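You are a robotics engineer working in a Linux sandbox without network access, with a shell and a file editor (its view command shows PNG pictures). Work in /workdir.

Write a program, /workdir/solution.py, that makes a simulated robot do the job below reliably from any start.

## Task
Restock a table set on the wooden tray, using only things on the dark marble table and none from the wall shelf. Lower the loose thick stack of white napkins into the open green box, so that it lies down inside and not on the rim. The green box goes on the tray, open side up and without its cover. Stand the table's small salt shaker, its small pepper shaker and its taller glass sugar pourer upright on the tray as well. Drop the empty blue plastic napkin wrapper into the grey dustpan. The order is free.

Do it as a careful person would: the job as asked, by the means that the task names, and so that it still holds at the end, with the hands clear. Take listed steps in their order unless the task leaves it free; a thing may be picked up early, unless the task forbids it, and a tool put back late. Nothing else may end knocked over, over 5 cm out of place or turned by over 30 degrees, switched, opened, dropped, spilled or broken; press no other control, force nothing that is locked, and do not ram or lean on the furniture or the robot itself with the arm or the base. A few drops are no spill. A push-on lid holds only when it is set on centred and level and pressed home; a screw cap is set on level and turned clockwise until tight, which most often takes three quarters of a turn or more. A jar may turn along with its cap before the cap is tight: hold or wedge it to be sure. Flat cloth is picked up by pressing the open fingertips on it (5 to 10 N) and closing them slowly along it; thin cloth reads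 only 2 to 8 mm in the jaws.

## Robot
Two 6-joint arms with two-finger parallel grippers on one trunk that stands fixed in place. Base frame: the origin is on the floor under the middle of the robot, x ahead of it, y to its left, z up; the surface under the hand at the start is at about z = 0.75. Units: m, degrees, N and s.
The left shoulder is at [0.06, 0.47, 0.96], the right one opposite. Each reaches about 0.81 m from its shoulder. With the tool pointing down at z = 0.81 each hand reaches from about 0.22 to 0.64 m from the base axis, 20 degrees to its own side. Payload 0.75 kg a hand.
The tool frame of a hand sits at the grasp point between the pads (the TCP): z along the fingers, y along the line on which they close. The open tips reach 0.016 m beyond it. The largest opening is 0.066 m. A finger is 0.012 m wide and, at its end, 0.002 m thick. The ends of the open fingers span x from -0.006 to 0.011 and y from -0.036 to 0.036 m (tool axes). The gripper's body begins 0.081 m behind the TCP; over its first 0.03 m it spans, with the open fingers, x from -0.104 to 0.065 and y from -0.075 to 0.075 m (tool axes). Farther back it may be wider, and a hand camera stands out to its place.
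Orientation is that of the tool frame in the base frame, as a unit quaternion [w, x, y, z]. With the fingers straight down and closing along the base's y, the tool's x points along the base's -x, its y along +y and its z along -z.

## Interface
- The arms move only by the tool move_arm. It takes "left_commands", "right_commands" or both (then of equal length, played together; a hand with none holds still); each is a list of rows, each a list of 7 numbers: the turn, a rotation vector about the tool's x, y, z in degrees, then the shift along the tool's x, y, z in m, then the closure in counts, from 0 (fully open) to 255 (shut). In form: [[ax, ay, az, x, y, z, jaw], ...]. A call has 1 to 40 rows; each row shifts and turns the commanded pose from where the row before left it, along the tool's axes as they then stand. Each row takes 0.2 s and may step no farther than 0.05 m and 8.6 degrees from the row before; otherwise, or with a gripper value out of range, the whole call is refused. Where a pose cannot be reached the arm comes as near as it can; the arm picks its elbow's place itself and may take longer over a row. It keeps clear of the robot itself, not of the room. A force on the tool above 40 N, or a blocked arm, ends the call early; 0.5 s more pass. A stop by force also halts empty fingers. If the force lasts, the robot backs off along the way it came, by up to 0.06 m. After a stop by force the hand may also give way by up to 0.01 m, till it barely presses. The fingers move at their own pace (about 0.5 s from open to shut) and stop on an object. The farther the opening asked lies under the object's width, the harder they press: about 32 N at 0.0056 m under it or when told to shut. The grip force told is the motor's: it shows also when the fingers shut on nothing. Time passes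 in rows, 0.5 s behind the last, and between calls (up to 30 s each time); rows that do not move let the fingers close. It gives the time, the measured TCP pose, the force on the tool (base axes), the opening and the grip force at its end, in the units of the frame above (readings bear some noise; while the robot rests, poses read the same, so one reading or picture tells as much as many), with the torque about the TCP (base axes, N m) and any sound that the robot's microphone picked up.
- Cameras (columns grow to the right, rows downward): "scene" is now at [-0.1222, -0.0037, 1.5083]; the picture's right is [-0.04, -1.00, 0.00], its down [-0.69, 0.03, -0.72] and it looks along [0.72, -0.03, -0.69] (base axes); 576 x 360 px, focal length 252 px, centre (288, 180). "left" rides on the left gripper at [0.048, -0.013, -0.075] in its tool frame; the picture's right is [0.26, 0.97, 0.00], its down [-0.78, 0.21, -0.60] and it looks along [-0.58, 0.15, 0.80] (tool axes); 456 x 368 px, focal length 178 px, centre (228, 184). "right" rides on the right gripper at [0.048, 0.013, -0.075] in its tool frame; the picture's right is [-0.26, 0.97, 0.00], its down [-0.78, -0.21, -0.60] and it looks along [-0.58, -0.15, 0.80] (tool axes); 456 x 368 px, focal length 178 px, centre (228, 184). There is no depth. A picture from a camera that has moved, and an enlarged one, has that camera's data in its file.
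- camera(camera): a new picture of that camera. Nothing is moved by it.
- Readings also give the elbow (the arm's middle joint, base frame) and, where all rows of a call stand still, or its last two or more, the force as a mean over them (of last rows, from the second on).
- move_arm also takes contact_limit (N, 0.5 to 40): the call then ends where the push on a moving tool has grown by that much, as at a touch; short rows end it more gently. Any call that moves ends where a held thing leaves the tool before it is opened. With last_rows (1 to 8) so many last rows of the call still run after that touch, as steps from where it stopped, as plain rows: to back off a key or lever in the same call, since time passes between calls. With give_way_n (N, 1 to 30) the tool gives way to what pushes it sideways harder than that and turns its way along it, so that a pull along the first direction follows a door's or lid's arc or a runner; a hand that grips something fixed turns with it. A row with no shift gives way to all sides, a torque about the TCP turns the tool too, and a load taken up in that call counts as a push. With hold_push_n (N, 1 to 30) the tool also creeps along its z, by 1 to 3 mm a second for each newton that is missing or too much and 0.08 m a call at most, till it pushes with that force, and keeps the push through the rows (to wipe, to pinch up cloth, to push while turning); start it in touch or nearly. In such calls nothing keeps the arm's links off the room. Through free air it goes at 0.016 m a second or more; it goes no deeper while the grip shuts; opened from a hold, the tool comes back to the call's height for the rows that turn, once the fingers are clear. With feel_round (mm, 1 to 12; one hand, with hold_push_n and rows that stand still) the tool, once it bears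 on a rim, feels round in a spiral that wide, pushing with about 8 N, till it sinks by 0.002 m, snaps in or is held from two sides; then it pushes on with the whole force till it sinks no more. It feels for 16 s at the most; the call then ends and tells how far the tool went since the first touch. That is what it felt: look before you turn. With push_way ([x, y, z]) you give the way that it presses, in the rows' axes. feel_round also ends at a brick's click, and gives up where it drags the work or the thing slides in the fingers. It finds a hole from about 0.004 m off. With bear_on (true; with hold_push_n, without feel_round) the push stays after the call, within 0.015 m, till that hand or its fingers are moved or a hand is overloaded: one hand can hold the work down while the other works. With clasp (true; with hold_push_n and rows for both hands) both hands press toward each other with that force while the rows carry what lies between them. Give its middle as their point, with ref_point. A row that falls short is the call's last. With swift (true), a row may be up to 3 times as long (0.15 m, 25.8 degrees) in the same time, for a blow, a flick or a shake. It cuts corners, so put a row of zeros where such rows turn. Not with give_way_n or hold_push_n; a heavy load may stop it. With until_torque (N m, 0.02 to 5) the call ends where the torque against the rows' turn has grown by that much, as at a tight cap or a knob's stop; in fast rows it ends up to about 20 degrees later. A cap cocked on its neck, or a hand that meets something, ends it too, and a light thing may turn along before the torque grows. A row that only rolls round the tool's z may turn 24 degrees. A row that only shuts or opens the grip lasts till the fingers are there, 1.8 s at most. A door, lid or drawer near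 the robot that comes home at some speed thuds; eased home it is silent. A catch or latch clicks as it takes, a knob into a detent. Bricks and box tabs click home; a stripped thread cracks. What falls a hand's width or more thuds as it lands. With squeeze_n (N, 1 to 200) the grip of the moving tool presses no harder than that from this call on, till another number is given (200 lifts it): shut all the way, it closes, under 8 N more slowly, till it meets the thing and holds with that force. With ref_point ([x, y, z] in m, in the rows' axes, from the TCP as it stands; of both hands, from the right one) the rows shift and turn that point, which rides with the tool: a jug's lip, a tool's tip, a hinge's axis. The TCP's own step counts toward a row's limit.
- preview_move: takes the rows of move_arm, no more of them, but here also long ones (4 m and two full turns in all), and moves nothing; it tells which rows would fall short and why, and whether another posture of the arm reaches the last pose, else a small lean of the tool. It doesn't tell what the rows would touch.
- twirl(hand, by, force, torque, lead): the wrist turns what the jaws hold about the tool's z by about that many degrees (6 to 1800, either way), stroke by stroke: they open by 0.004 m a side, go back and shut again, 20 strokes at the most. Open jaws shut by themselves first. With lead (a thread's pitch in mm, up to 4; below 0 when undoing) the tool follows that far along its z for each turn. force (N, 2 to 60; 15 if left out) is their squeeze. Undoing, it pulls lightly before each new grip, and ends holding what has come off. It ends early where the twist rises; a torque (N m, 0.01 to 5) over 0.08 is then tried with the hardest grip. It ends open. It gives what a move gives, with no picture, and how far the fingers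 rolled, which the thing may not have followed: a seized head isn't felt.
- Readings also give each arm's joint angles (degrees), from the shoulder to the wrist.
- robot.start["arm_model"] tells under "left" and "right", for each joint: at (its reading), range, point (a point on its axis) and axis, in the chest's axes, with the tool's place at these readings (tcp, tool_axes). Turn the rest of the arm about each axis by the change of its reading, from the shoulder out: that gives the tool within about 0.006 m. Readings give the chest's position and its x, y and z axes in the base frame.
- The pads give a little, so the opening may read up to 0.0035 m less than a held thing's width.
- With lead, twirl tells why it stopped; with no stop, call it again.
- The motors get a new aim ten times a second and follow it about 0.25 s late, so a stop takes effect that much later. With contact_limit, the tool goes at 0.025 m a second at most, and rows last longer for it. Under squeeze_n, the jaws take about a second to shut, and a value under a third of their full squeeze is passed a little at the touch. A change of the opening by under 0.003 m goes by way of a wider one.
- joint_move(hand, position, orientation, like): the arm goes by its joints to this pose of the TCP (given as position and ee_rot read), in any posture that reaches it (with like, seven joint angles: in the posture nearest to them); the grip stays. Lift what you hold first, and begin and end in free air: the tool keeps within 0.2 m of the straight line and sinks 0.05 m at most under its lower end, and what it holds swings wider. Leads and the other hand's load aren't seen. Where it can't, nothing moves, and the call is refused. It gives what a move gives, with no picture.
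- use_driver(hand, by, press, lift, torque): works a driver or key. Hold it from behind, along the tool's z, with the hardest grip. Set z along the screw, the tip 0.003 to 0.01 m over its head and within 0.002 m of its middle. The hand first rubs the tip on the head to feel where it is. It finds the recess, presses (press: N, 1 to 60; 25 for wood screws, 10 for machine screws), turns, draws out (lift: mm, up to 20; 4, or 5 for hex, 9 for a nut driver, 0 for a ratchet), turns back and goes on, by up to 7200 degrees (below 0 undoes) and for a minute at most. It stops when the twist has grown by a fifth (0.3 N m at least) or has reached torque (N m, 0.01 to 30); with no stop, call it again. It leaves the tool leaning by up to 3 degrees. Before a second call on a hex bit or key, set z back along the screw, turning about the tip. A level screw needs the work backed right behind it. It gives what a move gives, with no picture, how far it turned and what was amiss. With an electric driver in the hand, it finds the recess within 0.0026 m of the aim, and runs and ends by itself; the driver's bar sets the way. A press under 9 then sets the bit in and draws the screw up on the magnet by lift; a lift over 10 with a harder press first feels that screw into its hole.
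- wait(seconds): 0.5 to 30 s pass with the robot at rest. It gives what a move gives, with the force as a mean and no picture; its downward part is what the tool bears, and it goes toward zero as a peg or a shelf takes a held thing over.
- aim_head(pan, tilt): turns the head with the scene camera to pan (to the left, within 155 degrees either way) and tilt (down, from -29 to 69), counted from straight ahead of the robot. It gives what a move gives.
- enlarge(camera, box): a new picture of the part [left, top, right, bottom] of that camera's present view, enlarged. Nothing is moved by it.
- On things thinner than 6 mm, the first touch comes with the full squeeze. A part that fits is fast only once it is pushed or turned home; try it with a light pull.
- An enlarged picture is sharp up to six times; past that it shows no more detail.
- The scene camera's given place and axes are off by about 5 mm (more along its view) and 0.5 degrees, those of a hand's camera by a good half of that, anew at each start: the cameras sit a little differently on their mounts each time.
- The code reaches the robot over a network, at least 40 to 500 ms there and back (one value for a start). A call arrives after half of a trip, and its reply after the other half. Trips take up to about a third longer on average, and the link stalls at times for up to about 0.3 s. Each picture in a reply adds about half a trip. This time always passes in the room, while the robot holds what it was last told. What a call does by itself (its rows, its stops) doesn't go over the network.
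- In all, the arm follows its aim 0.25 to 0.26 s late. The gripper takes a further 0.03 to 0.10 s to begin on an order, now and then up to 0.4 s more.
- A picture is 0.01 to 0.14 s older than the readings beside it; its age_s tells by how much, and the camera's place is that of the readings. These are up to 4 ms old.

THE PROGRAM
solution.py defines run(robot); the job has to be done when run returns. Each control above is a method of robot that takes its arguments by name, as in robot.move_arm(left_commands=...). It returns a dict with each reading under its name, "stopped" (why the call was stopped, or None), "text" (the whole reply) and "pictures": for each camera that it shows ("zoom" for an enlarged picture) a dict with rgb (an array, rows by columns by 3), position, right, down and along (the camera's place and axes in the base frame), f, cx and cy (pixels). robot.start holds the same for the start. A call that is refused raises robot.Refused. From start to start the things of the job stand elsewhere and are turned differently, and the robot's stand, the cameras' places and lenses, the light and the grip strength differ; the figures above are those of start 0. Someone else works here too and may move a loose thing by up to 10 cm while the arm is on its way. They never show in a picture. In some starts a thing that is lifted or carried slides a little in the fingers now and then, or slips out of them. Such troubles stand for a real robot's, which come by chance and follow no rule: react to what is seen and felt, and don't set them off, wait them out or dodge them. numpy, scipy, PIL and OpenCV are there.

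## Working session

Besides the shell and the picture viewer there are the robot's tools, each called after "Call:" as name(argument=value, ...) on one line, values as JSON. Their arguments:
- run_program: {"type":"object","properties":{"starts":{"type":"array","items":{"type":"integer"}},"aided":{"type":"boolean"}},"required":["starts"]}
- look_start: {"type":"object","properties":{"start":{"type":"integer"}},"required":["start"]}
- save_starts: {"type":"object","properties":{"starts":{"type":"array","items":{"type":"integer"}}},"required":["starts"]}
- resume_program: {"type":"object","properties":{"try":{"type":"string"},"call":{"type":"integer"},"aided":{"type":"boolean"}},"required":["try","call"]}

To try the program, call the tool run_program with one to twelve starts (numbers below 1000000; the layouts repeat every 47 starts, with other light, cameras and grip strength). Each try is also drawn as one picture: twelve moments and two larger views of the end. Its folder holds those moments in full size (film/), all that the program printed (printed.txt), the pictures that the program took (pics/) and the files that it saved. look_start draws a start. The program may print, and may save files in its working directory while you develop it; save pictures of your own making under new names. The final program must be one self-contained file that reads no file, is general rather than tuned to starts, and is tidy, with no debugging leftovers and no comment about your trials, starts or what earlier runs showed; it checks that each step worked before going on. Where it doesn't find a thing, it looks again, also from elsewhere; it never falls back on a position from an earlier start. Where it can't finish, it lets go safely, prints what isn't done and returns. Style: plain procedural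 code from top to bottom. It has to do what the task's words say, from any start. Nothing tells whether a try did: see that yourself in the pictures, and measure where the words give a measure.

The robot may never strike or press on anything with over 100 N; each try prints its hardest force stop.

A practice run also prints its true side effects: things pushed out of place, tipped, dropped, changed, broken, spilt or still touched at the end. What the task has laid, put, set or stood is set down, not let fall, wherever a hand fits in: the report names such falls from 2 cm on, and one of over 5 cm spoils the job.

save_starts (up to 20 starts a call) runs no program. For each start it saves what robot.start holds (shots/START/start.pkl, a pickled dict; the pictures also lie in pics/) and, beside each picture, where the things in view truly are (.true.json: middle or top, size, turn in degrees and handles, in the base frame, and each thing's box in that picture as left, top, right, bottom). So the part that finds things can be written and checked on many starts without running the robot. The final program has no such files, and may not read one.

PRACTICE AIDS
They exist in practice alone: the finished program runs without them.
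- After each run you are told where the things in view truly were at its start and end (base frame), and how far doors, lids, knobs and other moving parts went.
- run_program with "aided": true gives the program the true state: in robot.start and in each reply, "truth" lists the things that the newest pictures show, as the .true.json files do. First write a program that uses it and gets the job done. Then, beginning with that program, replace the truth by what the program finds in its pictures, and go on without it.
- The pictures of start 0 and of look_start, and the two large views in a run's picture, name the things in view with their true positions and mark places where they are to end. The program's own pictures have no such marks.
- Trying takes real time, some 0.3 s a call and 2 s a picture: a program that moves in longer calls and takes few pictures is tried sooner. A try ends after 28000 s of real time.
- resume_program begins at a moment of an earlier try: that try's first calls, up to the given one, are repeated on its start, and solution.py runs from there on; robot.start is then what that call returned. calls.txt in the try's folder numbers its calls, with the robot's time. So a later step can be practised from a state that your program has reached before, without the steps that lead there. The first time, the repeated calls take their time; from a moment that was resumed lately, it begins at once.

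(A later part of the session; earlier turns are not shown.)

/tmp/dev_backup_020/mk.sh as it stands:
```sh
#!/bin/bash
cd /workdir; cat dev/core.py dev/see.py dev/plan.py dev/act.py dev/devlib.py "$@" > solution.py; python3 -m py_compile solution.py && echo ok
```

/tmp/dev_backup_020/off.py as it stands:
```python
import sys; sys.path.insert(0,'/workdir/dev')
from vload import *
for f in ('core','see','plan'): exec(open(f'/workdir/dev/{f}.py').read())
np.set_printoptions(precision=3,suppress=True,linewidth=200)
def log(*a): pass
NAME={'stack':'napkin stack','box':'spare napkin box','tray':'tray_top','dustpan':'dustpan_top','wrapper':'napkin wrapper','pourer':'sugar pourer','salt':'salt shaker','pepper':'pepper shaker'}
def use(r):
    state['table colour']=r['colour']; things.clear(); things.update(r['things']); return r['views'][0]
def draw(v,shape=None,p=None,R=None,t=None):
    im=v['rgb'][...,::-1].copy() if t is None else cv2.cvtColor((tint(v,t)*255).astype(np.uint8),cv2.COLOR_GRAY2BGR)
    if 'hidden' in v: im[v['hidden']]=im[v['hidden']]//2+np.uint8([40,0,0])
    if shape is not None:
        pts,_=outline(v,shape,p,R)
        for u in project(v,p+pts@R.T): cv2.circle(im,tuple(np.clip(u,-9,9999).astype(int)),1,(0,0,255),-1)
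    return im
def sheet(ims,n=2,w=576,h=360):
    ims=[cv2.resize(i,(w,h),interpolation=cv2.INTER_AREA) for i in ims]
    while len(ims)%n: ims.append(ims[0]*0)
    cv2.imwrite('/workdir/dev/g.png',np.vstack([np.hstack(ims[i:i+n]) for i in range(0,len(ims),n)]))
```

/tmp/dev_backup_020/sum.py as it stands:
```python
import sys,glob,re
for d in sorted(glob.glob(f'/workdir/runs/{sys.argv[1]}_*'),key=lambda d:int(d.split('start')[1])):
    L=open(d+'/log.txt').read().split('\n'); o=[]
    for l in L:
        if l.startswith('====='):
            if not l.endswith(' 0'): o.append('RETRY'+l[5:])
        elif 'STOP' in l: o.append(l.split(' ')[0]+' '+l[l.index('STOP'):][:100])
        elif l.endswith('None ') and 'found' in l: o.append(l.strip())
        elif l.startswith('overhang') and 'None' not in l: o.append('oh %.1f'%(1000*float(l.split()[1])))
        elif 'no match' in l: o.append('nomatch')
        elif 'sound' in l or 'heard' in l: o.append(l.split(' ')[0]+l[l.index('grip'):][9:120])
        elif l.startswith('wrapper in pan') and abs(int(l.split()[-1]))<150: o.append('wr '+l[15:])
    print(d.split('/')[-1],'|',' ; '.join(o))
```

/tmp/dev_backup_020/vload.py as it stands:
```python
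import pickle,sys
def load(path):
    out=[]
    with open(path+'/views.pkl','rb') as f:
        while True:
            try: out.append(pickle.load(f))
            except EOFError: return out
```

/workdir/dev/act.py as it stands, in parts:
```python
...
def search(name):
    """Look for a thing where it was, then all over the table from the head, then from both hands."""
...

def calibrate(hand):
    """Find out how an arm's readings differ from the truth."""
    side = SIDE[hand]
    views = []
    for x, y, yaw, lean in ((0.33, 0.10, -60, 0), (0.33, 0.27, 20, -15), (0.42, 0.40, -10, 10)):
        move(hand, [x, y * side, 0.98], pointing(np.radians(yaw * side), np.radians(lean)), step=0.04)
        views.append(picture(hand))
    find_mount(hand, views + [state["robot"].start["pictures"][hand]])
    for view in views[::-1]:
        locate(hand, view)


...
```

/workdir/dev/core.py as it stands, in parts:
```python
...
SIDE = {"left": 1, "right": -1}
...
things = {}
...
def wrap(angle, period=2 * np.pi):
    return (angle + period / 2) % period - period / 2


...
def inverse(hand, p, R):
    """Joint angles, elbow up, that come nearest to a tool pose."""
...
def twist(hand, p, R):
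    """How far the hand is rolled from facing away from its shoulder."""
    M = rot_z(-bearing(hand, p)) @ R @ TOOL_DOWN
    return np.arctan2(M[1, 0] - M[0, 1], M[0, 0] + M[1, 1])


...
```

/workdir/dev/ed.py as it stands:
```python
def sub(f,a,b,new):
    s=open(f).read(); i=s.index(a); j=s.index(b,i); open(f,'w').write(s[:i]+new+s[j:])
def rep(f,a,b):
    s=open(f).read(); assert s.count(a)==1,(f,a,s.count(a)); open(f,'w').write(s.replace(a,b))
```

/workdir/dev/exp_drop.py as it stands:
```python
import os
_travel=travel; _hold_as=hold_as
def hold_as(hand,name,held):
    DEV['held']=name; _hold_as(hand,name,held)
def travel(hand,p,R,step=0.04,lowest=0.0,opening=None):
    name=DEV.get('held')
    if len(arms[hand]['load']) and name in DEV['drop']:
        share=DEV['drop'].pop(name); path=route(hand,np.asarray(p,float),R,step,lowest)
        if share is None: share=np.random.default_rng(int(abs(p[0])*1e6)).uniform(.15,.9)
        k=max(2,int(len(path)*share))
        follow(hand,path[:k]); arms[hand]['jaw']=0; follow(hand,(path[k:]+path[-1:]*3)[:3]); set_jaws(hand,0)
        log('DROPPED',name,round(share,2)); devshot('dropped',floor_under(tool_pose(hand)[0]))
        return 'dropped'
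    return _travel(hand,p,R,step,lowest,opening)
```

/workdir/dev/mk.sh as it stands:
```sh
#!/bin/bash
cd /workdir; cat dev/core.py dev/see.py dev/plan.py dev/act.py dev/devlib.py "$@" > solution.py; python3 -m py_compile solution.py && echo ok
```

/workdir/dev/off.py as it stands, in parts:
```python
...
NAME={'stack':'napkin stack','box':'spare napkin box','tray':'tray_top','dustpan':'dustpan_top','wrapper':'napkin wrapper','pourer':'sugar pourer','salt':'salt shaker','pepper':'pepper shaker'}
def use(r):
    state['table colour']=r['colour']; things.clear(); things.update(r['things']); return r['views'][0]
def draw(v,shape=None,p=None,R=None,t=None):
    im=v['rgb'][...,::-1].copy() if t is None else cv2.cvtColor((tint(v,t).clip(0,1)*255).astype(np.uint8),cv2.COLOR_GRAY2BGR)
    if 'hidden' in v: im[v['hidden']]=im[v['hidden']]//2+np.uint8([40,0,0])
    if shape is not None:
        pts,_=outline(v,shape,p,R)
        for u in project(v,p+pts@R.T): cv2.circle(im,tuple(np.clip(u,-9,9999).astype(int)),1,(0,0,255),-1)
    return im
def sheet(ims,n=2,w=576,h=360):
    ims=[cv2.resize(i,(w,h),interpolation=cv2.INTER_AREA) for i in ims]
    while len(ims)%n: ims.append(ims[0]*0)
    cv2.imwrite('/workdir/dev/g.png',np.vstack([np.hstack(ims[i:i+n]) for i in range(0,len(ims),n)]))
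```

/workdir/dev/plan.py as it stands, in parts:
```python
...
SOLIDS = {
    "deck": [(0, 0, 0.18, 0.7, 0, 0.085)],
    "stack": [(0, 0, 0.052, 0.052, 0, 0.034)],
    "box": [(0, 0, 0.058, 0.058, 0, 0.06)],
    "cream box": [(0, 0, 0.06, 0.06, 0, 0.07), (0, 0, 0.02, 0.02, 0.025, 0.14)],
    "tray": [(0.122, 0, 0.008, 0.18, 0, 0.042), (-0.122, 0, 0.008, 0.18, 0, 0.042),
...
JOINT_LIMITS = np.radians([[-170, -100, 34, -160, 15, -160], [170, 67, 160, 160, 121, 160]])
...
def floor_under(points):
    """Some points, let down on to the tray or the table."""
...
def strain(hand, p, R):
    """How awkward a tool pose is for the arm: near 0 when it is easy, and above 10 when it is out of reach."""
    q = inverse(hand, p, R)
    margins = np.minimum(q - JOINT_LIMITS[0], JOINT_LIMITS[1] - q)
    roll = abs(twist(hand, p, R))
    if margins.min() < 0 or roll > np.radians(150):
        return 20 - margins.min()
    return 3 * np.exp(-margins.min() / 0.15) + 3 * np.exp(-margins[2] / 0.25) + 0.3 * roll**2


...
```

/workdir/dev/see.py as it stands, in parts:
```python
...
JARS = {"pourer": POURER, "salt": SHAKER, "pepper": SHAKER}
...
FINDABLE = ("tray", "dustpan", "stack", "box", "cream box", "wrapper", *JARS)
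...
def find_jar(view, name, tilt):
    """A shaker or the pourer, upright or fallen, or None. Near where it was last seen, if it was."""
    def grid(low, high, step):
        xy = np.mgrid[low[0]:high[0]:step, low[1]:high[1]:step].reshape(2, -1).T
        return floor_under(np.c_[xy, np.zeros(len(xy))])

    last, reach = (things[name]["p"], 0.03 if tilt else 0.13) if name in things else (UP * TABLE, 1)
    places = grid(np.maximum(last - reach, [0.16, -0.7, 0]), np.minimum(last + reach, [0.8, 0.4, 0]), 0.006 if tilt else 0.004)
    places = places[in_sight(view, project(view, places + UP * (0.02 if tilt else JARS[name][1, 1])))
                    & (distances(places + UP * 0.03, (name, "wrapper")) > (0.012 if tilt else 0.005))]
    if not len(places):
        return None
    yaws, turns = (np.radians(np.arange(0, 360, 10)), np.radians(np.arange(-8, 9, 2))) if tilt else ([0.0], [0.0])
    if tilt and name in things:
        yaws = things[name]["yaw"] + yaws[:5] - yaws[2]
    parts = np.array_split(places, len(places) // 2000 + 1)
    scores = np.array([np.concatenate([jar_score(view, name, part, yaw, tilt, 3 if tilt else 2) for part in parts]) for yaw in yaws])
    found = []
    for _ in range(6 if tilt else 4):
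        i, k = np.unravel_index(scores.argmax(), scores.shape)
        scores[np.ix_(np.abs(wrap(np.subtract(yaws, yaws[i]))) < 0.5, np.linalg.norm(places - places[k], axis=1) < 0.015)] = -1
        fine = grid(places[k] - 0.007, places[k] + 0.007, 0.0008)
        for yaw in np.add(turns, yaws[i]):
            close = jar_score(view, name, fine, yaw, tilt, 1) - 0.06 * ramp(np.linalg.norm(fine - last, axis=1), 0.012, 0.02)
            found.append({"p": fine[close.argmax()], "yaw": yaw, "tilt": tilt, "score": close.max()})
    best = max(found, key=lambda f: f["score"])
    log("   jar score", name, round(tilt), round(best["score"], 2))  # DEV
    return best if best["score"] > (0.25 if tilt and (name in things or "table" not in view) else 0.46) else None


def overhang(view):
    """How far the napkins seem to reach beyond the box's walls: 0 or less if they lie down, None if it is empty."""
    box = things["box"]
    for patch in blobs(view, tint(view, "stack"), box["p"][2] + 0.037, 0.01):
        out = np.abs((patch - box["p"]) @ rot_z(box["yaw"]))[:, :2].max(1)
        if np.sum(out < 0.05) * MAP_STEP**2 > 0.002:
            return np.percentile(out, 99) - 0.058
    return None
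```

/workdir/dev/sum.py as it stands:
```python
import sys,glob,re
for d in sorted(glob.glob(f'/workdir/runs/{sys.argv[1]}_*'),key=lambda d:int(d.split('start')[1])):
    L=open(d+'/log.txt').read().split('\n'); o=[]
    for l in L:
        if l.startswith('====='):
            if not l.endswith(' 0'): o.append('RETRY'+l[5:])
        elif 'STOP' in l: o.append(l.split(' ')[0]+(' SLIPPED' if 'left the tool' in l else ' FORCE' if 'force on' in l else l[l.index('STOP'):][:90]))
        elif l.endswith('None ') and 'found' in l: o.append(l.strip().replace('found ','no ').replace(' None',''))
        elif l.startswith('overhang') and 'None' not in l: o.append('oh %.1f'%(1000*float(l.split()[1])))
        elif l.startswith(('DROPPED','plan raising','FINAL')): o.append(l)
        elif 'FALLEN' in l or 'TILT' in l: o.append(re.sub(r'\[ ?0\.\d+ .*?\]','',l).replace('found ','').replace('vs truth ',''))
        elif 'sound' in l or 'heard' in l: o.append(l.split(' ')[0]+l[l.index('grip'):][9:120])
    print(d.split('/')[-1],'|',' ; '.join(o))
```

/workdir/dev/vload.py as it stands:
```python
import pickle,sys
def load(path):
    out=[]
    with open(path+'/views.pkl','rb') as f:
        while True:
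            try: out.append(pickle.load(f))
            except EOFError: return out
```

```bash
cd /workdir; python3 - <<'E'
exec(open('dev/ed.py').read())
rep('dev/plan.py','''    q = inverse(hand, p, R)
    margins = np.minimum(q - JOINT_LIMITS[0], JOINT_LIMITS[1] - q)
    roll = abs(twist(hand, p, R))
    if margins.min() < 0 or roll > np.radians(150):
''','''    q, roll = inverse(hand, p, R), SIDE[hand] * twist(hand, p, R)
    q[5] = roll + wrap(q[5] - roll)
    margins = np.minimum(q - JOINT_LIMITS[0], JOINT_LIMITS[1] - q)
    if margins.min() < 0 or abs(roll) > np.radians(150):
''')
rep('dev/act.py','''        calibrate(hand)
''','''        calibrate(hand)
    for name in FINDABLE:
        if name not in things:
            search(name)
''')
E
python3 dev/t_plan.py 0; cat > /tmp/a.py <<'E'
exec(open('/workdir/dev/off.py').read())
import glob
T={};F={}
for d in sorted(glob.glob('runs/02[0189]*/views.pkl')):
    rs=[r for r in load(d[:-10]) if r['tag']=='survey']
    if not rs: continue
    v=use(rs[0])
    for k in JARS: things.pop(k,None)
    out=[]; log=lambda *a:out.append(float(a[-1]))
    for k in JARS:
        f=find_jar(v,k,0); T.setdefault(k,[]).append(out[-1])
        if f: things[k]=f
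        else: things[k]=dict(p=floor_under(np.array(rs[0]['truth'][NAME[k]]['centre'])),yaw=0)
    for k in JARS:
        keep=things.pop(k); things['x']=keep; SOLIDS['x']=SOLIDS[k]; find_jar(v,k,0); F.setdefault(k,[]).append(out[-1]); things[k]=things.pop('x')
for k in JARS: print(k,sorted(T[k])[:5],sorted(F[k])[-5:])
E
python3 /tmp/a.py
```

```text
0.0 mean [ 3.316  3.5    2.532  3.596  3.488 77.108] max [ 5.661 12.216  5.205  6.196  5.481 87.158] min gap 66.76076692189807
 4 po c2.9 l30 | sa c12.2 l30 | pe c2.4 l10 | stk c3.7 r-90 -83 -153 | box r c3.4 s-1 l30 27 [ 28 -77] 4 2.1s
11 po c4.0 l40 | sa c9.1 l30 | pe c2.8 l10 | stk c3.0 r-90 -83 -126 | box r c4.5 s-1 l30 54 [ 28 -77] 10 2.2s
19 po c4.6 l50 | sa c3.8 l30 | pe c2.1 l20 | stk c6.2 r90 7 -27 | box r c5.5 s-1 l40 -27 [ 28 -46] -2 2.2s
25 po c2.2 l30 | sa c2.2 l10 | pe c3.7 l0 | stk c6.2 r-90 -83 -166 | box r c3.3 s-1 l30 104 [ 28 -77] -5 3.3s
pourer [0.57, 0.59, 0.59, 0.59, 0.6] [0.28, 0.3, 0.3, 0.31, 0.31]
salt [0.61, 0.62, 0.62, 0.63, 0.63] [0.33, 0.33, 0.33, 0.34, 0.34]
pepper [0.47, 0.54, 0.56, 0.56, 0.56] [0.38, 0.38, 0.39, 0.39, 0.39]
```

```bash
cd /workdir; python3 - <<'E'
exec(open('dev/ed.py').read())
sub('dev/see.py','    return best if best["score"] > (0.25','def overhang','''    needed = (0.25 if tilt else 0.43) if "table" not in view or tilt and name in things else 0.46
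    return best if best["score"] > needed else None


''')
E
cat > /tmp/j.py <<'E'
DEV['jobs']=['wrapper','stack','box']; DEV['drop']={'stack':None}
E
bash dev/mk.sh dev/exp_drop.py /tmp/j.py
```

```text
ok
```

Call:
run_program(starts=[2,13,25,28], aided=true)

```text
start 2: the program ran to its end; ended at 205 s after 150 calls; force stops 0; side effects: none; picture: runs/031_start2/film.png
truly, at the start (base frame, m): napkin stack middle [0.37, 0.23, 0.767]; spare napkin box top [0.328, -0.005, 0.753], turned 75.0 degrees; spare napkin box middle [0.328, -0.005, 0.78], turned 75.0 degrees; tray top [0.567, -0.103, 0.759], turned 93.0 degrees; salt shaker middle [0.36, -0.243, 0.794], turned 46.0 degrees; pepper shaker middle [0.281, -0.133, 0.794], turned -23.0 degrees; sugar pourer middle [0.32, -0.332, 0.817], turned 99.0 degrees; napkin wrapper middle [0.533, 0.471, 0.763]; dustpan top [0.6, 0.24, 0.755], turned 0.0 degrees; wooden tray middle [0.567, -0.103, 0.781], turned 93.0 degrees
truly, at the end (base frame, m): napkin stack middle [0.544, -0.077, 0.778]; spare napkin box top [0.541, -0.074, 0.762], turned 4.0 degrees; spare napkin box middle [0.541, -0.074, 0.789], turned 4.0 degrees; tray top [0.567, -0.103, 0.759], turned 93.0 degrees; salt shaker middle [0.36, -0.243, 0.794], turned 46.0 degrees; pepper shaker middle [0.281, -0.133, 0.794], turned -23.0 degrees; sugar pourer middle [0.32, -0.332, 0.817], turned 99.0 degrees; napkin wrapper middle [0.605, 0.233, 0.769]; dustpan top [0.6, 0.24, 0.755], turned 0.0 degrees; standing paper napkin middle [0.599, -0.44, 0.84], its own corners [[0.598, -0.408, 0.79], [0.603, -0.472, 0.79], [0.605, -0.482, 0.888], [0.592, -0.398, 0.888]], 8% lying open
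All done.

start 13: the program ran to its end; ended at 257 s after 148 calls; force stops 0; side effects: none; picture: runs/031_start13/film.png
truly, at the start (base frame, m): napkin stack middle [0.42, 0.23, 0.767]; spare napkin box top [0.338, 0.081, 0.753], turned -35.0 degrees; spare napkin box middle [0.338, 0.081, 0.78], turned -35.0 degrees; tray top [0.582, -0.096, 0.759], turned -88.0 degrees; salt shaker middle [0.287, -0.098, 0.794], turned 155.0 degrees; pepper shaker middle [0.381, -0.242, 0.794], turned 118.0 degrees; sugar pourer middle [0.413, -0.444, 0.817], turned 20.0 degrees; napkin wrapper middle [0.583, 0.471, 0.763]; dustpan top [0.65, 0.24, 0.755], turned 0.0 degrees
truly, at the end (base frame, m): napkin stack middle [0.558, -0.065, 0.778]; spare napkin box top [0.557, -0.066, 0.762], turned -88.0 degrees; spare napkin box middle [0.557, -0.066, 0.789], turned -88.0 degrees; tray top [0.582, -0.096, 0.759], turned -88.0 degrees; salt shaker middle [0.287, -0.098, 0.794], turned 155.0 degrees; pepper shaker middle [0.381, -0.242, 0.794], turned 118.0 degrees; sugar pourer middle [0.413, -0.444, 0.817], turned 20.0 degrees; napkin wrapper middle [0.653, 0.225, 0.77]; dustpan top [0.65, 0.24, 0.755], turned 0.0 degrees
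All done.

start 25: the program ran to its end; ended at 391 s after 312 calls; force stops 0; side effects: none; picture: runs/031_start25/film.png
truly, at the start (base frame, m): napkin stack middle [0.32, 0.23, 0.767]; spare napkin box top [0.252, 0.054, 0.753], turned 104.0 degrees; spare napkin box middle [0.252, 0.054, 0.78], turned 104.0 degrees; tray top [0.532, -0.109, 0.759], turned 85.0 degrees; salt shaker middle [0.245, -0.088, 0.794], turned -54.0 degrees; pepper shaker middle [0.214, -0.201, 0.794], turned 138.0 degrees; sugar pourer middle [0.415, -0.423, 0.817], turned -123.0 degrees; napkin wrapper middle [0.483, 0.471, 0.763]; dustpan top [0.508, 0.254, 0.755], turned -177.0 degrees; standing paper napkin middle [0.549, -0.44, 0.84], its own corners [[0.548, -0.408, 0.79], [0.553, -0.472, 0.79], [0.555, -0.482, 0.888], [0.542, -0.398, 0.888]], 8% lying open; full napkin box middle [0.55, -0.44, 0.785], turned -82.0 degrees; boxed napkin stack middle [0.55, -0.44, 0.772]; dustpan middle [0.546, 0.256, 0.782], turned -177.0 degrees; full napkin box base middle [0.55, -0.44, 0.757], turned -82.0 degrees; open paper napkin middle [0.54, -0.68, 0.751], its own corners [[0.443, -0.568, 0.75], [0.428, -0.777, 0.75], [0.637, -0.792, 0.75], [0.652, -0.583, 0.75]], 100% lying open; wooden tray middle [0.532, -0.109, 0.781], turned 85.0 degrees
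truly, at the end (base frame, m): napkin stack middle [0.345, 0.103, 0.768]; spare napkin box top [0.523, -0.075, 0.762], turned -5.0 degrees; spare napkin box middle [0.523, -0.075, 0.789], turned -5.0 degrees; tray top [0.532, -0.109, 0.759], turned 85.0 degrees; salt shaker middle [0.245, -0.088, 0.794], turned -54.0 degrees; pepper shaker middle [0.214, -0.201, 0.794], turned 138.0 degrees; sugar pourer middle [0.415, -0.423, 0.817], turned -123.0 degrees; napkin wrapper middle [0.504, 0.242, 0.768]; dustpan top [0.508, 0.254, 0.755], turned -177.0 degrees; standing paper napkin middle [0.549, -0.44, 0.84], its own corners [[0.548, -0.408, 0.79], [0.553, -0.472, 0.79], [0.555, -0.482, 0.888], [0.542, -0.398, 0.888]], 8% lying open; full napkin box middle [0.55, -0.44, 0.785], turned -82.0 degrees
Not done: lay the napkins into the green box

start 28: the program ran to its end; ended at 220 s after 148 calls; force stops 0; side effects: none; picture: runs/031_start28/film.png
truly, at the start (base frame, m): napkin stack middle [0.37, 0.23, 0.767]; spare napkin box top [0.263, 0.039, 0.753], turned -93.0 degrees; spare napkin box middle [0.263, 0.039, 0.78], turned -93.0 degrees; tray top [0.56, -0.09, 0.759], turned -90.0 degrees; salt shaker middle [0.373, -0.083, 0.794], turned 137.0 degrees; pepper shaker middle [0.321, -0.236, 0.794], turned 159.0 degrees; sugar pourer middle [0.406, -0.437, 0.817], turned 139.0 degrees; napkin wrapper middle [0.533, 0.471, 0.763]; dustpan top [0.623, 0.258, 0.755], turned -2.0 degrees; wooden tray middle [0.56, -0.09, 0.781], turned -90.0 degrees
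truly, at the end (base frame, m): napkin stack middle [0.533, -0.06, 0.778]; spare napkin box top [0.535, -0.058, 0.762], turned -91.0 degrees; spare napkin box middle [0.535, -0.058, 0.789], turned -91.0 degrees; tray top [0.56, -0.09, 0.759], turned -90.0 degrees; salt shaker middle [0.373, -0.083, 0.794], turned 137.0 degrees; pepper shaker middle [0.321, -0.236, 0.794], turned 159.0 degrees; sugar pourer middle [0.406, -0.437, 0.817], turned 139.0 degrees; napkin wrapper middle [0.631, 0.252, 0.768]; dustpan top [0.623, 0.258, 0.755], turned -2.0 degrees; standing paper napkin middle [0.599, -0.44, 0.84], its own corners [[0.598, -0.408, 0.79], [0.603, -0.472, 0.79], [0.605, -0.482, 0.888], [0.592, -0.398, 0.888]], 8% lying open
All done.
```

```bash
cd /workdir; python3 dev/sum.py 031 | cut -c1-600; grep -h "plan stack\|DROPPED" runs/031_start25/log.txt | head -5;  grep -h "found stack" runs/031_start25/log.txt | sed -n '4,8p' | cut -c1-110; cat > /tmp/a.py <<'E'
exec(open('/workdir/dev/off.py').read())
rs=load('runs/031_start25'); k=[i for i,r in enumerate(rs) if r['tag']=='dropped'][0]
sheet([draw(use(r)) for r in [rs[k]]+[r for r in rs[k:] if r['tag']=='in box'][1:2]])
E
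python3 /tmp/a.py
```

```text
031_start2 | DROPPED stack 0.38 ; RETRY stack 1 ; oh -6.9 ; FINAL ; oh -6.6
031_start13 | DROPPED stack 0.29 ; RETRY stack 1 ; oh -7.0 ; FINAL ; oh -5.6
031_start25 | DROPPED stack 0.86 ; [79] no stack head ; RETRY stack 1 ; [80] no stack head ; [81] no stack head ; [88] no stack head ; [90] no stack hand ; [92] no stack hand ; [96] no stack hand ; [99] no stack hand ; [103] no stack hand ; [105] no stack hand ; [116] no stack head ; RETRY stack 2 ; [117] no stack head ; [118] no stack head ; [125] no stack head ; [127] no stack hand ; [129] no stack hand ; [133] no stack hand ; [136] no stack hand ; [140] no stack hand ; [142] no stack hand ; [153] no stack head ; RETRY stack 3 ; [154] no stack head ; [155] no stack head ; [162] no stack head
031_start28 | DROPPED stack 0.85 ; RETRY stack 1 ; oh -5.7 ; FINAL ; oh -5.8
plan stack 6.3 [-90.  276.3 194.3]
DROPPED stack 0.86
plan stack 32.3 [-90.  265.7 194.9]
plan stack 32.3 [-90.  265.8 194.7]
plan stack 32.3 [-90.  265.7 194.8]
[55] found stack head [0.313 0.234 0.75 ] 6 s=0.95 vs truth [-7.  4.]
[79] found stack head None 
[80] found stack head None 
[81] found stack head None 
[88] found stack head None 
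```

View /workdir/dev/g.png

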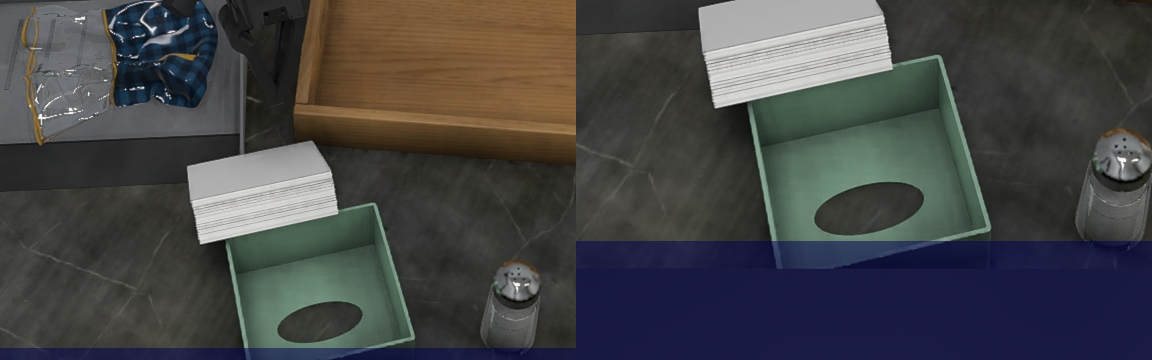

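```bash
cd /workdir; bash dev/mk.sh; wc -l dev/core.py dev/see.py dev/plan.py dev/act.py dev/devlib.py solution.py; cat dev/mk.sh; cat dev/devlib.py
```

```text
ok
   485 dev/core.py
   283 dev/see.py
   289 dev/plan.py
   517 dev/act.py
    59 dev/devlib.py
  1633 solution.py
  3266 total
#!/bin/bash
cd /workdir; cat dev/core.py dev/see.py dev/plan.py dev/act.py dev/devlib.py "$@" > solution.py; python3 -m py_compile solution.py && echo ok
import pickle
np.set_printoptions(precision=4,suppress=True,linewidth=250)
LOG=open('log.txt','w'); DEV={'n':-1,'truth':{},'t':0}
def log(*a):
    print(*[np.round(x,1) if isinstance(x,np.ndarray) and x.size and np.abs(x).max()>1.5 else x for x in a],file=LOG); LOG.flush()
def devnote(r):
    DEV['n']+=1; DEV['t']=r.get('time',DEV['t'])
    if 'left_position' in r: DEV['r']=r
    for t in r.get('truth',[]): DEV['truth'][t['name']+('_top' if 'top' in t else '')]=t
    return r
def devmove(h,p,R,stopped):
    at,ax=tool_pose(h); a=arms[h]
    e='jaws' if p is None else f"err={np.round(1000*(at-p),1)} rot={np.degrees(np.linalg.norm(to_vector(ax@R.T))):.1f}"
    snd=[l for l in DEV['r']['text'].split('\n') if 'sound' in l or 'heard' in l]
    log(f"[{DEV['n']}] t={DEV['t']} {h[0]} p={at} {e} F={np.round(a['force'],0)} open={a['opening']} grip={a['grip']}",('STOP '+stopped[:110]) if stopped else '',*snd)
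def T(name): return DEV['truth'][name]
def tlog(name): DEV['truth'] and log('   ',{k:v for k,v in T(name).items() if k not in('box','size')})
rad=np.radians
NAME={'stack':'napkin stack','box':'spare napkin box','tray':'tray_top','dustpan':'dustpan_top','wrapper':'napkin wrapper','pourer':'sugar pourer','salt':'salt shaker','pepper':'pepper shaker'}
def devsave(tag,view):
    import copy
    keep=lambda v:{k:x for k,x in v.items() if k not in TINTS and k not in('colours','light') and isinstance(k,str)}
    with open('views.pkl','ab') as f:
        pickle.dump(dict(tag=tag,n=DEV['n'],views=[keep(v) for v in (view if isinstance(view,list) else [view])],truth=dict(DEV['truth']),things=copy.deepcopy(things),colour=state['table colour'],tool={h:tool_pose(h) for h in arms},opening={h:arms[h]['opening'] for h in arms}),f)
def tpos(name):
    t=DEV['truth'].get(NAME.get(name))
    return None if t is None else np.array(t.get('centre',t.get('top')))
def devfound(name,f,view):
    t=DEV['truth'].get(NAME.get(name)); e=''
    if f and t:
        d=(f['p']-tpos(name))*[1,1,0]
        if name=='box' and 'off' not in DEV: DEV['off']=d
        e=f"vs truth {(d[:2]*1000).round(0)}"
        if t.get('tilt'): e+=f" TILT {t['tilt']} z {tpos(name)[2]}"
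        if f.get('tilt'): e+=' FALLEN'
        if 'yaw' in t and name in BLOCKS: e+=f" {np.degrees(wrap(f['yaw']-rad(t['yaw']+90*(name=='tray')),BLOCKS[name][1])):.1f}"
    log(f"[{DEV['n']}] found",name,'hand' if 'table' in view else 'head',f and f"{f['p'].round(3)} {np.degrees(f['yaw']):.0f} s={f['score']:.2f}",e)
    if view['rgb'].shape[1]<1000: devsave('spot '+name,view)
def devshot(tag,p):
    devsave(tag,close_view(p+UP*.03,.16))
def devstack(tag):
    if not DEV['truth']: return
    devsave('stack '+tag,close_view(things['box']['p']+UP*.05,.12) if tag!='gripped' else close_view(things['stack']['p'],.12)); s=T('napkin stack'); b=T('spare napkin box')
    log('>>',tag,'stack-box',((np.array(s['centre'])-b['centre'])*1000).round(),'top',s['top_z'],'box',b['centre'],b['yaw'],b['tilt'],'open',arms['left']['opening'],arms['left']['force'].round())
def devair(hand,held,views,middle,R,score):
    at,axes=tool_pose(hand); e=''
    if DEV['truth']:
        t=T('napkin stack'); e=f"c err {((middle-t['centre']-DEV['off'])*1000).round(1)}"
    log('>> air',f'{score:.2f}','open',arms[hand]['opening'],'turn',np.degrees(to_vector((axes@held[1]).T@R)).round(1),'shift',((axes@held[1]).T@(middle-.017*R[:,2]-at-axes@held[0])*1000).round(1),e)
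    devsave('air',views)
def devend():
    devsave('end',close_view(np.array([.5,.1,.76]),.33))
_begin=begin
def begin(robot):
    for h in SIDE:
        if h not in robot.start.get('pictures',{}):
            robot.start.update({k:v for k,v in robot.move_arm(**{h+'_commands':[[0]*7]*4}).items() if k!='pictures'})
            robot.start.setdefault('pictures',{})[h]=robot.camera(camera=h)['pictures'][h]
    _begin(robot)
```

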